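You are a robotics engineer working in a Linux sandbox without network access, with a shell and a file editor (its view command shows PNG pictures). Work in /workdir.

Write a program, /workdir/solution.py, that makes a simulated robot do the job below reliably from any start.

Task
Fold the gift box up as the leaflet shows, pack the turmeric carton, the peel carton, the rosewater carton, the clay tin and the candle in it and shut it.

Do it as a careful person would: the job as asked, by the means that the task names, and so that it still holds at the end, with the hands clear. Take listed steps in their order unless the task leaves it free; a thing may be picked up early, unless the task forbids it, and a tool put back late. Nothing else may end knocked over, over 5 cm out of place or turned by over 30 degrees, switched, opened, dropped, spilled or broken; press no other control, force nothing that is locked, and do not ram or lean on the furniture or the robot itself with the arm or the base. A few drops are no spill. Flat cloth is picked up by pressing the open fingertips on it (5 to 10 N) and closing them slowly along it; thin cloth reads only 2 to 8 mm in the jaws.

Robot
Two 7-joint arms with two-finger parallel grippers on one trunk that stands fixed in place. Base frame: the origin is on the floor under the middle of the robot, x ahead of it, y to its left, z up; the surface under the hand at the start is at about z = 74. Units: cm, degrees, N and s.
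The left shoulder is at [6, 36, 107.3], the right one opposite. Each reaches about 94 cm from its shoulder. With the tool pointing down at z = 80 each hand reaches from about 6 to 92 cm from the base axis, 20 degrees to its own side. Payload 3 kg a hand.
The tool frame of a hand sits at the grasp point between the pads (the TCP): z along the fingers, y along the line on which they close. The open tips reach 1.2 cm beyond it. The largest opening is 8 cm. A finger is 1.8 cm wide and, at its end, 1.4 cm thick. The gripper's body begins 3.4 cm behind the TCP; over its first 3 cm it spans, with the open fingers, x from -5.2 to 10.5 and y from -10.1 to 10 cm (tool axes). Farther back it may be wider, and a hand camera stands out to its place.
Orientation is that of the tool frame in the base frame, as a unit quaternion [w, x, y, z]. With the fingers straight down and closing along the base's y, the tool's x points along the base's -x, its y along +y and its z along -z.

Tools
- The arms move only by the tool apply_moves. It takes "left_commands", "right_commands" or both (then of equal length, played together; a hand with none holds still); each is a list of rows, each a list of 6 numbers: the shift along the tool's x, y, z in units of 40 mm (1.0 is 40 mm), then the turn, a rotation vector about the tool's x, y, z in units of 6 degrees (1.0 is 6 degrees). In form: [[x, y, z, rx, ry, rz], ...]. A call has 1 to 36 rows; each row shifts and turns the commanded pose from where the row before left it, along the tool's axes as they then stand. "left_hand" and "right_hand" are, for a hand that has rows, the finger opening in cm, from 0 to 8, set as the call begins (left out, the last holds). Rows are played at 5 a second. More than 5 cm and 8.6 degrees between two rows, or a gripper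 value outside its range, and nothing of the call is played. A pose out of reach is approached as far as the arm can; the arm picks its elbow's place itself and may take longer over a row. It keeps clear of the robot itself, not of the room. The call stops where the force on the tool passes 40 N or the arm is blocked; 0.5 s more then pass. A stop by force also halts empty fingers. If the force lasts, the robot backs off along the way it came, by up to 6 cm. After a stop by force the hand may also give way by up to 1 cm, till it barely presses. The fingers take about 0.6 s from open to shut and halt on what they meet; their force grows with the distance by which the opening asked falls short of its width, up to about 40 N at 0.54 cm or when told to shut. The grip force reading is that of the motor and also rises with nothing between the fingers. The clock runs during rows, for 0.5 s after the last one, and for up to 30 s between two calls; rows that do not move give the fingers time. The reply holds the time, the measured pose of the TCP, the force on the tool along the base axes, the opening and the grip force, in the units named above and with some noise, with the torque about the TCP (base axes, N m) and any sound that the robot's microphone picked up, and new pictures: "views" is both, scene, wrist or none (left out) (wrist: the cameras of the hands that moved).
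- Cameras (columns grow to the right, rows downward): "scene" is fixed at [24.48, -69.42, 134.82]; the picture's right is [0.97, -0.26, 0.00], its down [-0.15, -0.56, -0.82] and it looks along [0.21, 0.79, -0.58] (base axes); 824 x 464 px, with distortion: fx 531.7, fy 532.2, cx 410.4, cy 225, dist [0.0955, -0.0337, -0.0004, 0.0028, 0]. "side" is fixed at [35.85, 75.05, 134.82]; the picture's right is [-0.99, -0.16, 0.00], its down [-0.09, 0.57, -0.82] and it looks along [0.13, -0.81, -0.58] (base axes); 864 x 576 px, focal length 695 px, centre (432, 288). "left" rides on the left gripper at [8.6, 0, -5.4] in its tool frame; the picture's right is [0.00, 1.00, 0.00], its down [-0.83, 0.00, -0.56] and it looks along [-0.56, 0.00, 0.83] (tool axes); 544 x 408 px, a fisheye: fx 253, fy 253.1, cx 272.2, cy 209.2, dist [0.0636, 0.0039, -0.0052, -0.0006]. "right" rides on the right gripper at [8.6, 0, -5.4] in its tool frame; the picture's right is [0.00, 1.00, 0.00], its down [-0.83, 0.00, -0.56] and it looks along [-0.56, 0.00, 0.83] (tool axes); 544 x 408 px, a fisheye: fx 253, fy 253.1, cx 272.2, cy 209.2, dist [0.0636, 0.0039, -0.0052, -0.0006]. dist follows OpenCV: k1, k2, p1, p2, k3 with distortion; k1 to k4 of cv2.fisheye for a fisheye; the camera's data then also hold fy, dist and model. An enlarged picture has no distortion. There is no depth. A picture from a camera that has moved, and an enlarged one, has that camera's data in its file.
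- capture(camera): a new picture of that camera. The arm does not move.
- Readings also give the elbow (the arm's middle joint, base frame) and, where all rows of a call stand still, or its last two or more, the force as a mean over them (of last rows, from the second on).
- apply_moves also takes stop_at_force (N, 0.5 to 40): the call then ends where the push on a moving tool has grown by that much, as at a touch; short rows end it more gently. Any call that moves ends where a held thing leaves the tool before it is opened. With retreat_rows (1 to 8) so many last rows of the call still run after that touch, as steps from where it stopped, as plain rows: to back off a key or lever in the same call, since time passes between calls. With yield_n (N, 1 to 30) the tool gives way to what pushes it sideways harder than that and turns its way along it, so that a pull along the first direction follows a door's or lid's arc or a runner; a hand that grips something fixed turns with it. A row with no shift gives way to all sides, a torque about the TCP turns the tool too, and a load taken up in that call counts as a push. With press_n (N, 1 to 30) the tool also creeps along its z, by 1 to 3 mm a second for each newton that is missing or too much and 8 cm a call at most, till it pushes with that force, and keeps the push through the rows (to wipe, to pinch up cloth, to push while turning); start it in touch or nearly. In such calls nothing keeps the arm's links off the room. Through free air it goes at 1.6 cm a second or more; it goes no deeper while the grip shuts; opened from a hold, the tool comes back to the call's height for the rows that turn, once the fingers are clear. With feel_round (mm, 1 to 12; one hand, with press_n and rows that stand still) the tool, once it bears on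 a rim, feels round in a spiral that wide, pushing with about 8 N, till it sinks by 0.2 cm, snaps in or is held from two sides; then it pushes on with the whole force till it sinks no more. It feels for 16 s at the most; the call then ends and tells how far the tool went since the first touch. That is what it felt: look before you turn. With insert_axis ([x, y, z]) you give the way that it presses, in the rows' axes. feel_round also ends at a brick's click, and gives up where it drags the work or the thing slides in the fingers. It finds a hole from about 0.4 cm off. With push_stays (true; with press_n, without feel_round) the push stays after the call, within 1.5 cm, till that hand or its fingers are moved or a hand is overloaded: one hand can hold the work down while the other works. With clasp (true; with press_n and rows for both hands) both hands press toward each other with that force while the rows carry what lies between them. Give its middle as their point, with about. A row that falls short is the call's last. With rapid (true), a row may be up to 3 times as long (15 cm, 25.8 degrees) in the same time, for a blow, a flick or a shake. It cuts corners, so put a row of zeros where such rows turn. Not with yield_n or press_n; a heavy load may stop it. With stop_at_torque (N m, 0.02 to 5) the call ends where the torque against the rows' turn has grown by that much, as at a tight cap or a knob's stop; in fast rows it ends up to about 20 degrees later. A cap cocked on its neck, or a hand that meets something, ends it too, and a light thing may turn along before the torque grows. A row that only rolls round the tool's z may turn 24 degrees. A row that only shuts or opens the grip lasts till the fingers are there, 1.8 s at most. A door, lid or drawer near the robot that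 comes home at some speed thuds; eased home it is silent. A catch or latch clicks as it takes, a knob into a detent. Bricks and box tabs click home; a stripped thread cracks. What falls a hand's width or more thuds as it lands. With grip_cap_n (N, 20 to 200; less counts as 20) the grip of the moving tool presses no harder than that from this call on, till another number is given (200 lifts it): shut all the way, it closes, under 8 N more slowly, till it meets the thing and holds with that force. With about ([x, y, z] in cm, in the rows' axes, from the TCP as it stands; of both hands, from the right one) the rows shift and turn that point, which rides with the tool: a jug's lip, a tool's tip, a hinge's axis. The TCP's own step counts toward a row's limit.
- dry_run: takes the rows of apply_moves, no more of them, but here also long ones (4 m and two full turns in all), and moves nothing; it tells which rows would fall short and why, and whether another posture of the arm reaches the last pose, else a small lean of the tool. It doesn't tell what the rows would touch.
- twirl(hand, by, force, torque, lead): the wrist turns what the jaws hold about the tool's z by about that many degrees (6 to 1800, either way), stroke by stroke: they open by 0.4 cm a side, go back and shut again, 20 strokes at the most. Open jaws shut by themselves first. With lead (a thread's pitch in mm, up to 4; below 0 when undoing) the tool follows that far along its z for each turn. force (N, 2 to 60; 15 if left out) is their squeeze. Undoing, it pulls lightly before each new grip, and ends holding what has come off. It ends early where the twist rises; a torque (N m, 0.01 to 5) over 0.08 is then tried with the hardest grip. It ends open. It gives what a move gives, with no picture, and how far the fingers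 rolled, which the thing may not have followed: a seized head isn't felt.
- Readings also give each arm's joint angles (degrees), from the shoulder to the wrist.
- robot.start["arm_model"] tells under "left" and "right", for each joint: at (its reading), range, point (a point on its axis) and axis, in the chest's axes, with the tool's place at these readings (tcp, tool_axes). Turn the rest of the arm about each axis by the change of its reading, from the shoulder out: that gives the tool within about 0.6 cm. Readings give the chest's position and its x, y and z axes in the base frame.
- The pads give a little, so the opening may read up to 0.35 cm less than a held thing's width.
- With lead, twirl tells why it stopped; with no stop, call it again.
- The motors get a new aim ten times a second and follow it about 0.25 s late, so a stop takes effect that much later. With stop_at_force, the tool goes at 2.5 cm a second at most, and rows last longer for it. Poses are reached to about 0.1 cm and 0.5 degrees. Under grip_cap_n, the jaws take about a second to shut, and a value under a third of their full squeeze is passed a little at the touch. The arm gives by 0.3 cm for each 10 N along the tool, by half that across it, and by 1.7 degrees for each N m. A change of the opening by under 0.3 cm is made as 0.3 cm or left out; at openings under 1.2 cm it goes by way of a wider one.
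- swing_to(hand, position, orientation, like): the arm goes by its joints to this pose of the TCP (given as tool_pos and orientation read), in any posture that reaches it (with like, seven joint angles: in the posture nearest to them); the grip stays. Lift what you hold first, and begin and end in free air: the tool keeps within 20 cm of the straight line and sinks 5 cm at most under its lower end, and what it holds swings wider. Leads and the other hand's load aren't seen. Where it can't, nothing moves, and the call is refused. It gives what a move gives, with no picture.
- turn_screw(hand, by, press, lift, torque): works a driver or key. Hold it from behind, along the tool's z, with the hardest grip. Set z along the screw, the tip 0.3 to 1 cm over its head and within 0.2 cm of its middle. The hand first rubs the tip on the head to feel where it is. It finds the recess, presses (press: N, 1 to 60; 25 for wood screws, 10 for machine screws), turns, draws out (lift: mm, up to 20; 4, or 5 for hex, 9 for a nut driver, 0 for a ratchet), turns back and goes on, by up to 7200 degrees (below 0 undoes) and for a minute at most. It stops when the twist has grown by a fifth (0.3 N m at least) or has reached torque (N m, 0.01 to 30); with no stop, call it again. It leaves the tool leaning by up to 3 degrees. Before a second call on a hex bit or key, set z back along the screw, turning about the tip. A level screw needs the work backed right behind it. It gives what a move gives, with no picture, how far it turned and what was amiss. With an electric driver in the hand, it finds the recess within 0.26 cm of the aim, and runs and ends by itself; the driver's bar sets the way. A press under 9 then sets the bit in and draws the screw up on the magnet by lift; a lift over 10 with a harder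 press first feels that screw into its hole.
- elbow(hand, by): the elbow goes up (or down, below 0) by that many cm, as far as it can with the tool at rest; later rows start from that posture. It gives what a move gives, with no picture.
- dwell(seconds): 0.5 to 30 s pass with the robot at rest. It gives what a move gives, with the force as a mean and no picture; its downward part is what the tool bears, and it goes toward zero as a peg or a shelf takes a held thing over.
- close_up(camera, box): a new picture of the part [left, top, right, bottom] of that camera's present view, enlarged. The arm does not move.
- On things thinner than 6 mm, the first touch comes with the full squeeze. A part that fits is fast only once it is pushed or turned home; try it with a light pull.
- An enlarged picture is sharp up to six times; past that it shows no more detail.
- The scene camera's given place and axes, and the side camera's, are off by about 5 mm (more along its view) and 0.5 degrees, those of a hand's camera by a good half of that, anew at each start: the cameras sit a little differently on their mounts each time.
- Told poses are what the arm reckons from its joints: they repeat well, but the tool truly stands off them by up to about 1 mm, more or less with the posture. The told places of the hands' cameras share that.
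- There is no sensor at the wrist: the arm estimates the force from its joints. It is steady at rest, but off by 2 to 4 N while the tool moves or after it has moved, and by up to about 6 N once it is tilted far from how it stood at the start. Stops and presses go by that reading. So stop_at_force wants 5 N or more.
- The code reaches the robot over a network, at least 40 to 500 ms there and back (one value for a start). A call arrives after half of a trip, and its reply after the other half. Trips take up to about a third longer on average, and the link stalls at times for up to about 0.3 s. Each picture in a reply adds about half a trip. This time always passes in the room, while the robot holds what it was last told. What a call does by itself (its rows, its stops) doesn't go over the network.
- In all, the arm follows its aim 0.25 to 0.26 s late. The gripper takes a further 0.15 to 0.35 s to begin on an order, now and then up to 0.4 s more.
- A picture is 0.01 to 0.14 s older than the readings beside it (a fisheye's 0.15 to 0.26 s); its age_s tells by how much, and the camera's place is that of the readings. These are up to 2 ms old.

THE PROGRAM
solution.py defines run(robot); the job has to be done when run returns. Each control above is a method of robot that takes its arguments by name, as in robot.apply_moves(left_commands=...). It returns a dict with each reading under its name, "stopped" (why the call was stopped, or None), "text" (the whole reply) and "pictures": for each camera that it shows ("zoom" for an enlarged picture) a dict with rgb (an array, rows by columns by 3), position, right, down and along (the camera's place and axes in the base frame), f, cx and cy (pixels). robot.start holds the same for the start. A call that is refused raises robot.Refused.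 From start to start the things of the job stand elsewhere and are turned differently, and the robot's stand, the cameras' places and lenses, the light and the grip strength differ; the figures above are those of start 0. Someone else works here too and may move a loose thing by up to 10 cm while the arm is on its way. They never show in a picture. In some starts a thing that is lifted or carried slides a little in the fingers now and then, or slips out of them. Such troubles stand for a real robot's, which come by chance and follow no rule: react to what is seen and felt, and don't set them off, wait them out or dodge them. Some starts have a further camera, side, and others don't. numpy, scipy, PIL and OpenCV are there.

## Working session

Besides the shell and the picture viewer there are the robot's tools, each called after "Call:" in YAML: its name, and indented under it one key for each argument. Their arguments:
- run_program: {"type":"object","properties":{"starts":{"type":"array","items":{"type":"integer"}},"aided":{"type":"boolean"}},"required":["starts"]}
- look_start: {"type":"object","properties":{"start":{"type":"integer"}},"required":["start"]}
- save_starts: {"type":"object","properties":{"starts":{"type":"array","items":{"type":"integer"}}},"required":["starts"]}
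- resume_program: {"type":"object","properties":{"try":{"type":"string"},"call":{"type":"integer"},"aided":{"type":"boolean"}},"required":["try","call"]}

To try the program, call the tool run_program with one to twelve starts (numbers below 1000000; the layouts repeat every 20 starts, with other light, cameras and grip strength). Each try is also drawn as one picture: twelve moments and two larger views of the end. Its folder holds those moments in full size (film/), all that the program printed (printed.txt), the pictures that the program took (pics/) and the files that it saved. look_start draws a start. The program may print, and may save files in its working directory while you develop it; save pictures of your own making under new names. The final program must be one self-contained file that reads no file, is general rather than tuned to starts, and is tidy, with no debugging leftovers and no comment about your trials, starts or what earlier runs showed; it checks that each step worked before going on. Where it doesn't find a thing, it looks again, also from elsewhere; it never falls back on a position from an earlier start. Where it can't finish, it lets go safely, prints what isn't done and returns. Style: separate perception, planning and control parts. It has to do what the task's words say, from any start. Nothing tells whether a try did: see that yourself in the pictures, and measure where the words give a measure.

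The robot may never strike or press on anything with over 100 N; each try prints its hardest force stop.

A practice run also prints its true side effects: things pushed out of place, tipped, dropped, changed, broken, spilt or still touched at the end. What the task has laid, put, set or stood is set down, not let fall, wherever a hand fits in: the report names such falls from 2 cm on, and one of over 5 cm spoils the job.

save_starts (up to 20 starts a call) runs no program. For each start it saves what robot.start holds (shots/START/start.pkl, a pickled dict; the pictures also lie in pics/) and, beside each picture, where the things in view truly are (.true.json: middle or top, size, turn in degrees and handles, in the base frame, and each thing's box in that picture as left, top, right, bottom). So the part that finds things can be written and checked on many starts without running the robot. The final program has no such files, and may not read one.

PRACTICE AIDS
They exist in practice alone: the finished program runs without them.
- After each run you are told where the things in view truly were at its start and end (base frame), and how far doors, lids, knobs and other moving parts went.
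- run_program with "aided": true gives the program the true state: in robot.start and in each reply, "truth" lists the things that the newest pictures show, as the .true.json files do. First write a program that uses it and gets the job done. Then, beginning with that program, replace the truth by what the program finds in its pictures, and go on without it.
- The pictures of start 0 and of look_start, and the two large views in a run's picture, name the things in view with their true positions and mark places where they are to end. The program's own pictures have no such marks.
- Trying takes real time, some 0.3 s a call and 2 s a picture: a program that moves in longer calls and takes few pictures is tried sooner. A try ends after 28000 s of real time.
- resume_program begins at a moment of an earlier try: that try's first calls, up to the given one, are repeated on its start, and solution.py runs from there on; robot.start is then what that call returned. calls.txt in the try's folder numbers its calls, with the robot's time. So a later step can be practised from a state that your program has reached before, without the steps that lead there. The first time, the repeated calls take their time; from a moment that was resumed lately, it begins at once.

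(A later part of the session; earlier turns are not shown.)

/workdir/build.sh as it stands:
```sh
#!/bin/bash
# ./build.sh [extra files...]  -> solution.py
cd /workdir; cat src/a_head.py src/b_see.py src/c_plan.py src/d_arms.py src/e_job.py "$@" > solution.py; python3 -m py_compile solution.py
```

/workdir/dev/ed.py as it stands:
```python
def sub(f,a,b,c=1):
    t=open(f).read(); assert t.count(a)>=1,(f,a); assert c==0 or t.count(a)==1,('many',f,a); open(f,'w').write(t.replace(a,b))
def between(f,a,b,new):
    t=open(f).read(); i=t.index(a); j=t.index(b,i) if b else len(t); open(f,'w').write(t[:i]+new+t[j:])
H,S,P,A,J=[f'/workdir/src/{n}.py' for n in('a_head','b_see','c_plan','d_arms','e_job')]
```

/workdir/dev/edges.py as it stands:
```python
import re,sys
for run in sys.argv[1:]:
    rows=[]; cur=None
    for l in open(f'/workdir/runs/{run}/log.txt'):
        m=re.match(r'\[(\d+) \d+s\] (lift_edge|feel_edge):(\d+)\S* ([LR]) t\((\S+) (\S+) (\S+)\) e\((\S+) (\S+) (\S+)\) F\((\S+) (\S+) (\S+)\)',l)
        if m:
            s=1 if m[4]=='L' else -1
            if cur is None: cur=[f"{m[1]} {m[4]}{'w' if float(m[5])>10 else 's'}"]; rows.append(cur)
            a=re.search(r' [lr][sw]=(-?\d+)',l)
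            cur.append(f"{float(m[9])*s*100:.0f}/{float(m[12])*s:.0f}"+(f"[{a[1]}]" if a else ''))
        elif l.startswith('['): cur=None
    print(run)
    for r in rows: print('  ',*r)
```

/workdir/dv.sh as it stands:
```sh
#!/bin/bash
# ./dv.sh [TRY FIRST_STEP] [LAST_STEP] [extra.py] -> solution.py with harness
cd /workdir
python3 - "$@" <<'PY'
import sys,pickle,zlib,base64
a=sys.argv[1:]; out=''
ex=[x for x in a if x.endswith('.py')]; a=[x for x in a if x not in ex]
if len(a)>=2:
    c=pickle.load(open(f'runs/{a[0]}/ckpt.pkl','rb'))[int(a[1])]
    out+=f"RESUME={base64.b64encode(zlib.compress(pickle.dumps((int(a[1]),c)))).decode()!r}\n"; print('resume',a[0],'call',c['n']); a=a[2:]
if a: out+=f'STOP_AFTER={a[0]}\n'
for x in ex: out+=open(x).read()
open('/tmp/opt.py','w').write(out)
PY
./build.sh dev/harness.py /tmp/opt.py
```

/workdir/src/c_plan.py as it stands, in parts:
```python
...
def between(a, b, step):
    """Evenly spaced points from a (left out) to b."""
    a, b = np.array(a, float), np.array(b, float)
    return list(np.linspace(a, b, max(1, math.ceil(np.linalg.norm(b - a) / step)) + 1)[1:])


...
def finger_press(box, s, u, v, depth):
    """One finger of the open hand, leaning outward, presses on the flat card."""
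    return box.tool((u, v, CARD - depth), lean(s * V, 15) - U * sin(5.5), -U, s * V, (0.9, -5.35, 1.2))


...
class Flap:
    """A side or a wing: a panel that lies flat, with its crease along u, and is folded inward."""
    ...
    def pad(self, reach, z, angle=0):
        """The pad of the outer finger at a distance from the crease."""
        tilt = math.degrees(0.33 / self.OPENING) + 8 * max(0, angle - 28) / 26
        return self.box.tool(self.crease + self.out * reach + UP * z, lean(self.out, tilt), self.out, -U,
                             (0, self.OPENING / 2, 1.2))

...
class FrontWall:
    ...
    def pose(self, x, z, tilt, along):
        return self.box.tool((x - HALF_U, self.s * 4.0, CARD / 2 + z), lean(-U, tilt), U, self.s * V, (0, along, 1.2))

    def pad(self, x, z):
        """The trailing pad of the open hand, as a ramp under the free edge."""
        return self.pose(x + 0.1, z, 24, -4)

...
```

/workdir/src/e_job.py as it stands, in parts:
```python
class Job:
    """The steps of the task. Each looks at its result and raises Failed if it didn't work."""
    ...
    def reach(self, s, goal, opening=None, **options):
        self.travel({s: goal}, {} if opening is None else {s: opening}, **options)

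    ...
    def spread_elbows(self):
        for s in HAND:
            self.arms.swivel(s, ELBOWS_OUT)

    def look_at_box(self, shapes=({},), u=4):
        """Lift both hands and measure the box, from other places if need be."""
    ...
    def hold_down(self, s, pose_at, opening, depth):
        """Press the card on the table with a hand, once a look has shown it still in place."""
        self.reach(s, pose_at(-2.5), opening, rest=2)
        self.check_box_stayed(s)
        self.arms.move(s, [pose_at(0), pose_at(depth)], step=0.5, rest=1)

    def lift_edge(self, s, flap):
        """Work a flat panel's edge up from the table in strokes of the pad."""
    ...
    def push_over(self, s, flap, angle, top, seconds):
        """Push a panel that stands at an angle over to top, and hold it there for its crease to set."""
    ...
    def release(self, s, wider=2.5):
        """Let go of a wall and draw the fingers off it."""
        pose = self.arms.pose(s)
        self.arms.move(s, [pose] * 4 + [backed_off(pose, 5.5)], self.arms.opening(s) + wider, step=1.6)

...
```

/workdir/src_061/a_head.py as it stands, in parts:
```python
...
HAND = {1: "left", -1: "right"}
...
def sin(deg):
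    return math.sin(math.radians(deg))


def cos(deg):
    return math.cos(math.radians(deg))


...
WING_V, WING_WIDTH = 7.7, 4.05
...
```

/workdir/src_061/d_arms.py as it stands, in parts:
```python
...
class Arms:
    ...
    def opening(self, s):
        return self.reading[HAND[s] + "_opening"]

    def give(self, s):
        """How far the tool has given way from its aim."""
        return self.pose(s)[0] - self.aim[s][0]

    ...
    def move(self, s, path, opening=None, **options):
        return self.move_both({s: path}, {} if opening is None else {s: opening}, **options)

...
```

Call:
resume_program:
  try: "064_start11"
  call: 204
  aided: true

```text
start 11: the program ran to its end; ended at 603 s after 44 calls; force stops 0; side effects: kit box lid is still touched; picture: runs/065_start11/film.png
truly, at the start (base frame, cm): gift box middle [46.8, 5.5, 74.1], turned -84.0 degrees; turmeric carton middle [50.7, 40.5, 74.9], turned 95.0 degrees; gift box inside top [47.0, 5.5, 74.3], turned -84.0 degrees; peel carton middle [49.1, 24.5, 74.9], turned 35.0 degrees; rosewater carton middle [63.1, 26.4, 74.9], turned 26.0 degrees; clay tin middle [28.8, -12.1, 74.8], turned 10.0 degrees; candle middle [51.6, -18.2, 74.8], turned -148.0 degrees; gift box left side middle [45.7, 16.0, 74.1], turned to -0.0 degrees (shut 90.0, open 0.0); gift box left back ear middle [55.5, 17.0, 74.1], turned to 0.0 degrees (shut 90.0, open 0.0); gift box right lid wing middle [67.1, -2.0, 74.1], turned to 0.0 degrees (shut 90.0, open 0.0); loofah pad middle [42.5, 60.5, 74.5], turned -90.0 degrees; gift box right back ear middle [57.6, -4.0, 74.1], turned to 0.0 degrees (shut 90.0, open 0.0); gift box left front ear middle [35.8, 15.0, 74.1], turned to -0.0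 degrees (shut 90.0, open 0.0); dish lid middle [52.5, 63.5, 75.4], turned -90.0 degrees; gift box left lid wing middle [65.2, 16.9, 74.1], turned to 0.0 degrees (shut 90.0, open 0.0); gift box right side middle [47.8, -5.0, 74.1], turned to -0.0 degrees (shut 90.0, open 0.0)
truly, at the end (base frame, cm): gift box middle [35.1, -0.9, 74.2], turned -96.0 degrees; turmeric carton middle [50.7, 40.5, 74.9], turned 95.0 degrees; gift box inside top [35.3, -1.0, 74.3], turned -96.0 degrees; peel carton middle [49.1, 24.5, 74.9], turned 35.0 degrees; rosewater carton middle [63.1, 26.4, 74.9], turned 26.0 degrees; clay tin middle [38.1, -21.9, 74.8], turned 10.0 degrees; candle middle [52.2, -22.9, 74.8], turned -148.0 degrees; gift box right lid wing middle [53.6, -12.3, 74.2], turned to 1.0 degrees (shut 90.0, open 0.0); gift box lid middle [54.2, -2.8, 74.1], turned to 0.0 degrees (shut 90.0, open 0.0); gift box left lid wing middle [55.4, 6.7, 74.2], turned to 0.2 degrees (shut 90.0, open 0.0); gift box back wall middle [44.9, -1.9, 74.2], turned to -0.0 degrees (shut 90.0, open 0.0); gift box left back ear middle [43.0, 3.8, 76.6], turned to 84.4 degrees (shut 90.0, open 0.0); gift box lid flap middle [63.0, -3.6, 74.1], turned to 0.0 degrees (shut 90.0, open 0.0); gift box right back ear middle [41.8, -7.1, 76.6], turned to 86.1 degrees (shut 90.0, open 0.0); gift box left side middle [35.9, 7.2, 76.6], turned to 89.3 degrees (shut 90.0, open 0.0); gift box right side middle [34.4, -9.1, 76.6], turned to 89.0 degrees (shut 90.0, open 0.0)
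truly, parts that move: gift box left side turns from 90 (shut) to 0 (open) degrees: -0 at the start, -0 to 150.5 on the way, 89.3 at the end; gift box left back ear turns from 90 (shut) to 0 (open) degrees: 0 at the start, -43.8 to 147.1 on the way, 84.4 at the end; gift box right lid wing turns from 90 (shut) to 0 (open) degrees: 0 at the start, 0 to 10.1 on the way, 1 at the end; gift box right back ear turns from 90 (shut) to 0 (open) degrees: 0 at the start, -32.4 to 149.5 on the way, 86.1 at the end; gift box left front ear turns from 90 (shut) to 0 (open) degrees: -0 at the start, -43.8 to 149.2 on the way, 89.6 at the end; gift box left lid wing turns from 90 (shut) to 0 (open) degrees: 0 at the start, 0 to 0.2 on the way, 0.2 at the end; gift box right side turns from 90 (shut) to 0 (open) degrees: -0 at the start, -0 to 147.7 on the way, 89 at the end; gift box right front ear turns from 90 (shut) to 0 (open) degrees: -0 at the start, -32.4 to 150.1 on the way, 89.6 at the end
std    app 0.08/2 | a=10.1 over=0.22 e=0.35 F=6 | a=10.1 over=0.22 e=0.34 F=6 | rest -0.0 base 0.01
fast   app 0.10/2 | a=8.7 over=0.11 e=0.36 F=6 | a=0.1 over=-0.64 e=0.07 F=-1 | rest 0.1 base 0.06
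pre    app 0.29/8 | a=9.3 over=0.22 e=0.35 F=7 | a=9.3 over=0.22 e=0.35 F=7 | rest 0.1 base 0.04
prefas app 0.32/5 | a=9.3 over=0.23 e=0.37 F=6 | a=9.3 over=0.23 e=0.37 F=6 | rest 0.3 base 0.09
std    app 0.32/4 | a=8.7 over=0.20 e=0.36 F=7 | a=8.7 over=0.20 e=0.36 F=7 | rest 0.3 base 0.13
deep   app 0.34/7 | a=9.2 over=0.24 e=0.55 F=9 | a=9.2 over=0.24 e=0.55 F=9 | rest 0.3 base 0.14
deeppr app 0.49/12 | a=7.4 over=0.25 e=0.52 F=10 | a=7.4 over=0.25 e=0.52 F=10 | rest 0.5 base 0.13
deepfa app 0.53/11 | a=7.5 over=0.26 e=0.53 F=9 | a=7.5 over=0.26 e=0.53 F=9 | rest 0.6 base 0.12
press  app 0.53/13 | a=7.1 over=0.27 e=0.56 F=10 | a=7.1 over=0.26 e=0.56 F=10 | rest 0.9 base 0.08
1.2    app 0.78/18 | a=6.2 over=0.29 e=0.67 F=14 | a=6.2 over=0.29 e=0.67 F=14 | rest 1.0 base 0.11
The box is folded, packed and shut.
calls 248 time 603.0
```

```bash
cd /workdir && cat > dev/exp_edge.py <<'EOF'

def fold_wings(self):
  arms, eyes = self.arms, self.eyes
  for s,want in ((-1,.42),(1,.55)):
    box=eyes.box; u=21.3
    flap=Flap(box,s,u,WING_V,WING_WIDTH)
    self.spread_elbows()
    self.hold_down(-s, lambda depth: finger_press(box, -s, u - 0.8, -s * 5, depth), 8, 1.0)
    self.reach(s, flap.pad(flap.width + 0.5, 2), Flap.OPENING)
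    w=flap.width; out=box.R@flap.out; h=HAND[s]
    def rep():
        p,R=arms.pose(s); tip=p+R[:,2]*1.2+R[:,1]*np.sign(R[:,1]@out)*arms.opening(s)/2
        a=SPY.T[f'gift box {h} lid wing']['now']; F=np.array(arms.reading[h+'_wrist_force'])
        return f"a={a:.1f} over={.15+w*sin(a)+.15*cos(a)-(tip[2]-74):.2f} e={arms.give(s)@out:.2f} ez={arms.give(s)[2]:.2f} F={F@out:.0f} {F[2]:.0f}"
    depth=.6; beside=w+.5; press=-.05
    arms.move(s,[flap.pad(beside,z) for z in (0.7,0.3,0.1,press)]+[flap.pad(*p) for p in between((beside,press),(w-depth,press),0.13)],step=0.6,rest=1)
    print(depth,rep())
    while arms.give(s)@out<want and depth<1.3:
        depth+=.15; arms.move(s,[flap.pad(w-depth,press)],rest=1); print(depth,rep())
    for top in range(6,55,6):
        arms.move(s,[flap.pad((w-depth+np.interp(a,[25,55],[0,.2]))*cos(a),(w-0.25)*sin(a),a) for a in (top-4,top-2,top)]); print(' top',top,rep())
    arms.move(s,flap.release(54)); print(rep())
    self.look_at_box([{f'{h} wing':22}],9)
Job.fold_wings=fold_wings
EOF
./dv.sh 064_start11 6 6 dev/exp_edge.py
```

```text
resume 064_start11 call 204
```

Call:
resume_program:
  try: "064_start11"
  call: 204
  aided: true

```text
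start 11: the program ran to its end; ended at 585 s after 40 calls; force stops 0; side effects: none; picture: runs/066_start11/film.png
truly, at the start (base frame, cm): gift box middle [46.8, 5.5, 74.1], turned -84.0 degrees; turmeric carton middle [50.7, 40.5, 74.9], turned 95.0 degrees; gift box inside top [47.0, 5.5, 74.3], turned -84.0 degrees; peel carton middle [49.1, 24.5, 74.9], turned 35.0 degrees; rosewater carton middle [63.1, 26.4, 74.9], turned 26.0 degrees; clay tin middle [28.8, -12.1, 74.8], turned 10.0 degrees; candle middle [51.6, -18.2, 74.8], turned -148.0 degrees; gift box left side middle [45.7, 16.0, 74.1], turned to -0.0 degrees (shut 90.0, open 0.0); gift box left back ear middle [55.5, 17.0, 74.1], turned to 0.0 degrees (shut 90.0, open 0.0); gift box right lid wing middle [67.1, -2.0, 74.1], turned to 0.0 degrees (shut 90.0, open 0.0); loofah pad middle [42.5, 60.5, 74.5], turned -90.0 degrees; gift box right back ear middle [57.6, -4.0, 74.1], turned to 0.0 degrees (shut 90.0, open 0.0); gift box left front ear middle [35.8, 15.0, 74.1], turned to -0.0 degrees (shut 90.0, open 0.0); dish lid middle [52.5, 63.5, 75.4], turned -90.0 degrees; gift box left lid wing middle [65.2, 16.9, 74.1], turned to 0.0 degrees (shut 90.0, open 0.0); gift box right side middle [47.8, -5.0, 74.1], turned to -0.0 degrees (shut 90.0, open 0.0)
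truly, at the end (base frame, cm): gift box middle [35.1, -0.9, 74.2], turned -96.0 degrees; turmeric carton middle [50.7, 40.5, 74.9], turned 95.0 degrees; gift box inside top [35.3, -1.0, 74.3], turned -96.0 degrees; peel carton middle [49.1, 24.5, 74.9], turned 35.0 degrees; rosewater carton middle [63.1, 26.4, 74.9], turned 26.0 degrees; clay tin middle [38.1, -21.9, 74.8], turned 10.0 degrees; candle middle [52.2, -22.9, 74.8], turned -148.0 degrees; gift box left back ear middle [43.0, 3.7, 76.6], turned to 84.4 degrees (shut 90.0, open 0.0); gift box left side middle [36.0, 7.2, 76.6], turned to 89.3 degrees (shut 90.0, open 0.0); gift box right back ear middle [41.7, -7.2, 76.6], turned to 86.1 degrees (shut 90.0, open 0.0); gift box right side middle [34.3, -9.1, 76.6], turned to 89.0 degrees (shut 90.0, open 0.0); gift box right lid wing middle [53.4, -12.4, 74.3], turned to 5.9 degrees (shut 90.0, open 0.0); gift box left lid wing middle [55.4, 6.5, 74.5], turned to 9.8 degrees (shut 90.0, open 0.0); gift box back wall middle [44.9, -2.0, 74.2], turned to -0.0 degrees (shut 90.0, open 0.0); gift box wall top middle [28.0, -0.2, 79.0], turned to 85.8 degrees (shut 90.0, open 0.0); gift box right front ear middle [27.5, -5.4, 76.6], turned to 89.6 degrees (shut 90.0, open 0.0)
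truly, parts that move: gift box left side turns from 90 (shut) to 0 (open) degrees: -0 at the start, -0 to 89.4 on the way, 89.3 at the end; gift box left back ear turns from 90 (shut) to 0 (open) degrees: 0 at the start, 0 to 84.4 on the way, 84.4 at the end; gift box right lid wing turns from 90 (shut) to 0 (open) degrees: 0 at the start, 0 to 20.2 on the way, 5.9 at the end; gift box right back ear turns from 90 (shut) to 0 (open) degrees: 0 at the start, 0 to 86.2 on the way, 86.1 at the end; gift box left front ear turns from 90 (shut) to 0 (open) degrees: -0 at the start, -0 to -0 on the way, -0 at the end; gift box left lid wing turns from 90 (shut) to 0 (open) degrees: 0 at the start, 0 to 26.4 on the way, 9.8 at the end; gift box right side turns from 90 (shut) to 0 (open) degrees: -0 at the start, -0 to 89 on the way, 89 at the end; gift box back wall turns from 90 (shut) to 0 (open) degrees: 0 at the start, 0 to 0 on the way, -0 at the end
0.6 a=-0.0 over=0.24 e=0.29 ez=0.08 F=7 2
0.75 a=-0.0 over=0.24 e=0.39 ez=0.07 F=10 4
0.9 a=-0.0 over=0.22 e=0.48 ez=0.09 F=12 3
 top 6 a=3.6 over=0.23 e=0.47 ez=-0.11 F=10 -2
 top 12 a=8.5 over=0.23 e=0.50 ez=-0.16 F=10 -1
 top 18 a=13.9 over=0.23 e=0.49 ez=-0.17 F=11 -3
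 top 24 a=20.2 over=0.24 e=0.46 ez=-0.13 F=10 -1
 top 30 a=5.9 over=-1.22 e=0.03 ez=0.02 F=-0 -0
 top 36 a=5.9 over=-1.58 e=-0.03 ez=0.07 F=1 1
 top 42 a=5.9 over=-1.88 e=0.02 ez=0.06 F=-0 -1
 top 48 a=5.9 over=-2.18 e=0.00 ez=0.06 F=-1 2
 top 54 a=5.9 over=-2.38 e=0.02 ez=0.02 F=-0 0
a=5.9 over=-2.43 e=-0.01 ez=0.07 F=-1 -2
0.6 a=0.1 over=0.22 e=0.44 ez=0.10 F=12 7
0.75 a=0.1 over=0.23 e=0.55 ez=0.09 F=16 7
0.9 a=0.1 over=0.23 e=0.70 ez=0.08 F=18 7
 top 6 a=2.3 over=0.22 e=0.65 ez=-0.19 F=14 1
 top 12 a=7.6 over=0.24 e=0.64 ez=-0.23 F=13 -0
 top 18 a=12.7 over=0.25 e=0.64 ez=-0.27 F=13 -3
 top 24 a=18.7 over=0.23 e=0.64 ez=-0.22 F=13 -2
 top 30 a=26.4 over=0.22 e=0.55 ez=-0.07 F=13 1
 top 36 a=9.8 over=-1.27 e=0.04 ez=0.01 F=-2 3
 top 42 a=9.8 over=-1.55 e=0.01 ez=-0.00 F=-0 0
 top 48 a=9.8 over=-1.75 e=0.04 ez=-0.09 F=-1 1
 top 54 a=9.8 over=-2.11 e=0.00 ez=0.01 F=-1 2
a=9.8 over=-1.99 e=-0.01 ez=-0.08 F=-1 2
The box is folded, packed and shut.
calls 244 time None
```

```bash
cd /workdir && python3 - <<'EOF'
import sys; sys.path.insert(0,'dev')
from ed import *
between(P,'    def approach(self):','    def release(self, top):','''    def bite(self, depth):
        """The pad on the table, aimed this far past the free edge."""
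        return self.pad(self.width - depth, -0.05)

    def approach(self, depth):
        """Down to the table beside the free edge, and in against that edge."""
        down = [self.pad(self.width + 0.5, z) for z in (0.7, 0.3, 0.1)]
        return down + [self.bite(past) for past in np.linspace(-0.5, depth, 11)]

    def stroke(self, top, depth):
        """The pad drags the edge up by friction."""
        return [self.pad((self.width - depth + np.interp(a, [25, 55], [0, 0.2])) * cos(a),
                         (self.width - 0.25) * sin(a), a) for a in np.arange(2, top + 0.1, 2)]

''')
between(J,'    def lift_edge(self, s, flap):','    def push_over(','''    def lift_edge(self, s, flap):
        """Work a flat panel's edge up from the table in strokes of the pad, each pressing on it firmly."""
        arms, depth = self.arms, 0.6
        self.reach(s, flap.pad(flap.width + 0.5, 2), Flap.OPENING)
        for top in (22, 34, 54):
            arms.move(s, flap.approach(depth), step=0.6, rest=1)
            while arms.give(s) @ flap.box.R @ flap.out < 0.42 and depth < 1.15:
                depth += 0.15
                arms.move(s, [flap.bite(depth)], rest=1)
            arms.move(s, flap.stroke(top, depth))
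            arms.move(s, flap.release(top))

''')
EOF
./dv.sh 064_start11 6 7
```

```text
resume 064_start11 call 204
```

Call:
resume_program:
  try: "064_start11"
  call: 204
  aided: true

```text
start 11: the program ran to its end; ended at 705 s after 73 calls; force stops 0; side effects: none; picture: runs/067_start11/film.png
truly, at the start (base frame, cm): gift box middle [46.8, 5.5, 74.1], turned -84.0 degrees; turmeric carton middle [50.7, 40.5, 74.9], turned 95.0 degrees; gift box inside top [47.0, 5.5, 74.3], turned -84.0 degrees; peel carton middle [49.1, 24.5, 74.9], turned 35.0 degrees; rosewater carton middle [63.1, 26.4, 74.9], turned 26.0 degrees; clay tin middle [28.8, -12.1, 74.8], turned 10.0 degrees; candle middle [51.6, -18.2, 74.8], turned -148.0 degrees; gift box left side middle [45.7, 16.0, 74.1], turned to -0.0 degrees (shut 90.0, open 0.0); gift box left back ear middle [55.5, 17.0, 74.1], turned to 0.0 degrees (shut 90.0, open 0.0); gift box right lid wing middle [67.1, -2.0, 74.1], turned to 0.0 degrees (shut 90.0, open 0.0); loofah pad middle [42.5, 60.5, 74.5], turned -90.0 degrees; gift box right back ear middle [57.6, -4.0, 74.1], turned to 0.0 degrees (shut 90.0, open 0.0); gift box left front ear middle [35.8, 15.0, 74.1], turned to -0.0 degrees (shut 90.0, open 0.0); dish lid middle [52.5, 63.5, 75.4], turned -90.0 degrees; gift box left lid wing middle [65.2, 16.9, 74.1], turned to 0.0 degrees (shut 90.0, open 0.0); gift box right side middle [47.8, -5.0, 74.1], turned to -0.0 degrees (shut 90.0, open 0.0)
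truly, at the end (base frame, cm): gift box middle [35.3, -0.9, 74.1], turned -96.0 degrees; turmeric carton middle [50.7, 40.5, 74.9], turned 95.0 degrees; gift box inside top [35.4, -0.9, 74.3], turned -96.0 degrees; peel carton middle [49.1, 24.5, 74.9], turned 35.0 degrees; rosewater carton middle [63.1, 26.4, 74.9], turned 26.0 degrees; clay tin middle [38.1, -21.9, 74.8], turned 10.0 degrees; candle middle [52.2, -22.9, 74.8], turned -148.0 degrees; gift box right lid wing middle [49.9, -10.2, 83.1], turned to 90.7 degrees (shut 90.0, open 0.0); gift box left lid wing middle [51.6, 4.9, 83.1], turned to 93.9 degrees (shut 90.0, open 0.0); gift box lid flap middle [56.8, -3.3, 87.8], turned to 57.0 degrees (shut 90.0, open 0.0); gift box left back ear middle [43.1, 3.8, 76.6], turned to 85.1 degrees (shut 90.0, open 0.0); gift box lid middle [51.7, -2.7, 81.5], turned to 0.1 degrees (shut 90.0, open 0.0); gift box left side middle [36.2, 7.3, 76.6], turned to 89.3 degrees (shut 90.0, open 0.0); gift box right back ear middle [41.8, -7.1, 76.6], turned to 86.6 degrees (shut 90.0, open 0.0); gift box right side middle [34.4, -9.0, 76.6], turned to 89.0 degrees (shut 90.0, open 0.0); gift box back wall middle [44.5, -1.9, 75.7], turned to 38.8 degrees (shut 90.0, open 0.0)
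truly, parts that move: gift box left side turns from 90 (shut) to 0 (open) degrees: -0 at the start, -0 to 89.4 on the way, 89.3 at the end; gift box left back ear turns from 90 (shut) to 0 (open) degrees: 0 at the start, 0 to 85.1 on the way, 85.1 at the end; gift box right lid wing turns from 90 (shut) to 0 (open) degrees: 0 at the start, 0 to 157.6 on the way, 90.7 at the end; gift box right back ear turns from 90 (shut) to 0 (open) degrees: 0 at the start, 0 to 86.6 on the way, 86.6 at the end; gift box left front ear turns from 90 (shut) to 0 (open) degrees: -0 at the start, -0 to -0 on the way, -0 at the end; gift box left lid wing turns from 90 (shut) to 0 (open) degrees: 0 at the start, 0 to 159 on the way, 93.9 at the end; gift box right side turns from 90 (shut) to 0 (open) degrees: -0 at the start, -0 to 89 on the way, 89 at the end; gift box back wall turns from 90 (shut) to 0 (open) degrees: 0 at the start, 0 to 38.8 on the way, 38.8 at the end
The box is folded, packed and shut.
calls 277 time None
```

```bash
cd /workdir && python3 dev/edges.py 067_start11; grep -E "push_over|SEE" runs/067_start11/log.txt | cut -c1-200; for r in 062_start{0,1,4,5,7} 064_start{8,9,10,13,14}; do grep -E "SEE" runs/$r/log.txt | grep -E "rw=[0-9]+" | head -1 | grep -oE "(lw|rw)=[0-9/]+" | tr '\n' ' '; echo -n " ; "; done
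```

```text
067_start11
   208 Lw 1/-0 49/13 51/10[18] -0/-2[3] 41/9 51/13 41/9[34] -0/-2[12] 43/10 13/2[55] 4/-3[25]
   232 Rw 3/-0 28/8 40/10 53/13 49/12[18] 2/-1[3] 43/11 29/8[34] -3/-0[13] 35/10 48/12 15/2[55] 9/-0[25]
[219 556s] push_over:1310<fold_flap L t(20.83 13.68 2.18) e(-0.04 0.05 -0.17) F(0 -2 2) o0.0 |
[220 557s] push_over:1310<fold_flap L t(20.92 13.61 2.39) e(0.06 -0.03 0.04) F(-1 1 2) o0.0 |
[221 560s] push_over:1311<fold_flap L t(20.94 10.18 2.78) e(0.02 0.14 0.05) F(-0 3 1) o0.0 | lw=67
[222 565s] push_over:1314<fold_flap L t(21.07 5.99 1.24) e(0.09 0.06 0.20) F(1 -0 4) o0.0 | lw=158
[223 571s] push_over:1316<fold_flap L t(21.06 5.98 1.22) e(0.08 0.05 0.18) F(1 -0 3) o0.0 R t(15.19 -4.32 0.79) e(0.13 -0.06 0.77) F(-1 -5 19) o7.93 |
[224 574s] push_over:1317<fold_flap L t(20.95 10.89 5.37) e(0.05 -0.00 0.02) F(-1 -1 -1) o0.0 | lw=94
   SEE 0.1s box(35.1 -0.9 -6.8) err(0.01 -0.06)0.2 misfit 0.0000 fw=90/89 wt=86/86 iw=98/93 ls=92/89 lfe=88/90 lbe=85/84 lw=98/94 rs=91/89 rfe=88/90 rbe=89/86
[245 628s] push_over:1310<fold_flap R t(20.87 -13.99 2.28) e(-0.04 -0.08 -0.07) F(0 0 0) o0.0 |
[246 631s] push_over:1311<fold_flap R t(21.00 -10.57 2.75) e(0.04 -0.26 0.02) F(-0 -5 1) o0.0 | rw=62
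[247 636s] push_over:1314<fold_flap R t(21.04 -6.26 1.19) e(0.01 -0.06 0.15) F(-1 0 4) o0.0 | rw=158
[248 642s] push_over:1316<fold_flap L t(15.23 4.05 0.78) e(0.16 0.08 0.76) F(-3 3 20) o7.88 R t(21.04 -6.27 1.20) e(0.01 -0.07 0.16) F(0 0 3) o0.0 |
[249 645s] push_over:1317<fold_flap R t(20.97 -11.30 5.36) e(0.02 -0.13 0.01) F(3 1 0) o0.0 | rw=93
   SEE 0.1s box(35.2 -0.9 -6.3) err(0.02 -0.07)-0.3 misfit 0.0000 fw=90/89 wt=86/86 iw=98/93 ls=92/89 lfe=88/90 lbe=85/84 lw=97/94 rs=90/89 rfe=88/90 rbe=89/86 rw=96/93
   SEE 0.1s box(35.3 -1.0 -6.4) err(-0.01 -0.08)-0.4 misfit 0.0027 fw=89/89 wt=85/86 iw=98/93 bw=40/39 f=60/57 ls=92/89 lfe=88/90 lbe=86/85 lw=101/94 rs=91/89 rfe=88/90 rbe=90/87 rw=96/91
lw=99/95 rw=98/94  ; lw=100/95 rw=96/94  ; lw=98/93 rw=99/95  ; lw=96/94 rw=4/2  ; lw=98/93 rw=99/95  ; lw=99/94 rw=98/94  ; lw=97/92 rw=98/94  ; lw=98/94 rw=98/94  ; lw=97/94 rw=96/93  ; lw=99/94 rw=97/94  ; 
```

```bash
cd /workdir && python3 - <<'EOF'
import sys; sys.path.insert(0,'dev')
from ed import *
sub(J,'''            arms.move(s, flap.release(top))

''','''            arms.move(s, flap.release(top))
        flap.crease -= flap.out * max(0, depth - 0.7)  # the box has yielded by that much

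''')
EOF
./dv.sh
```

```text
(no output)
```

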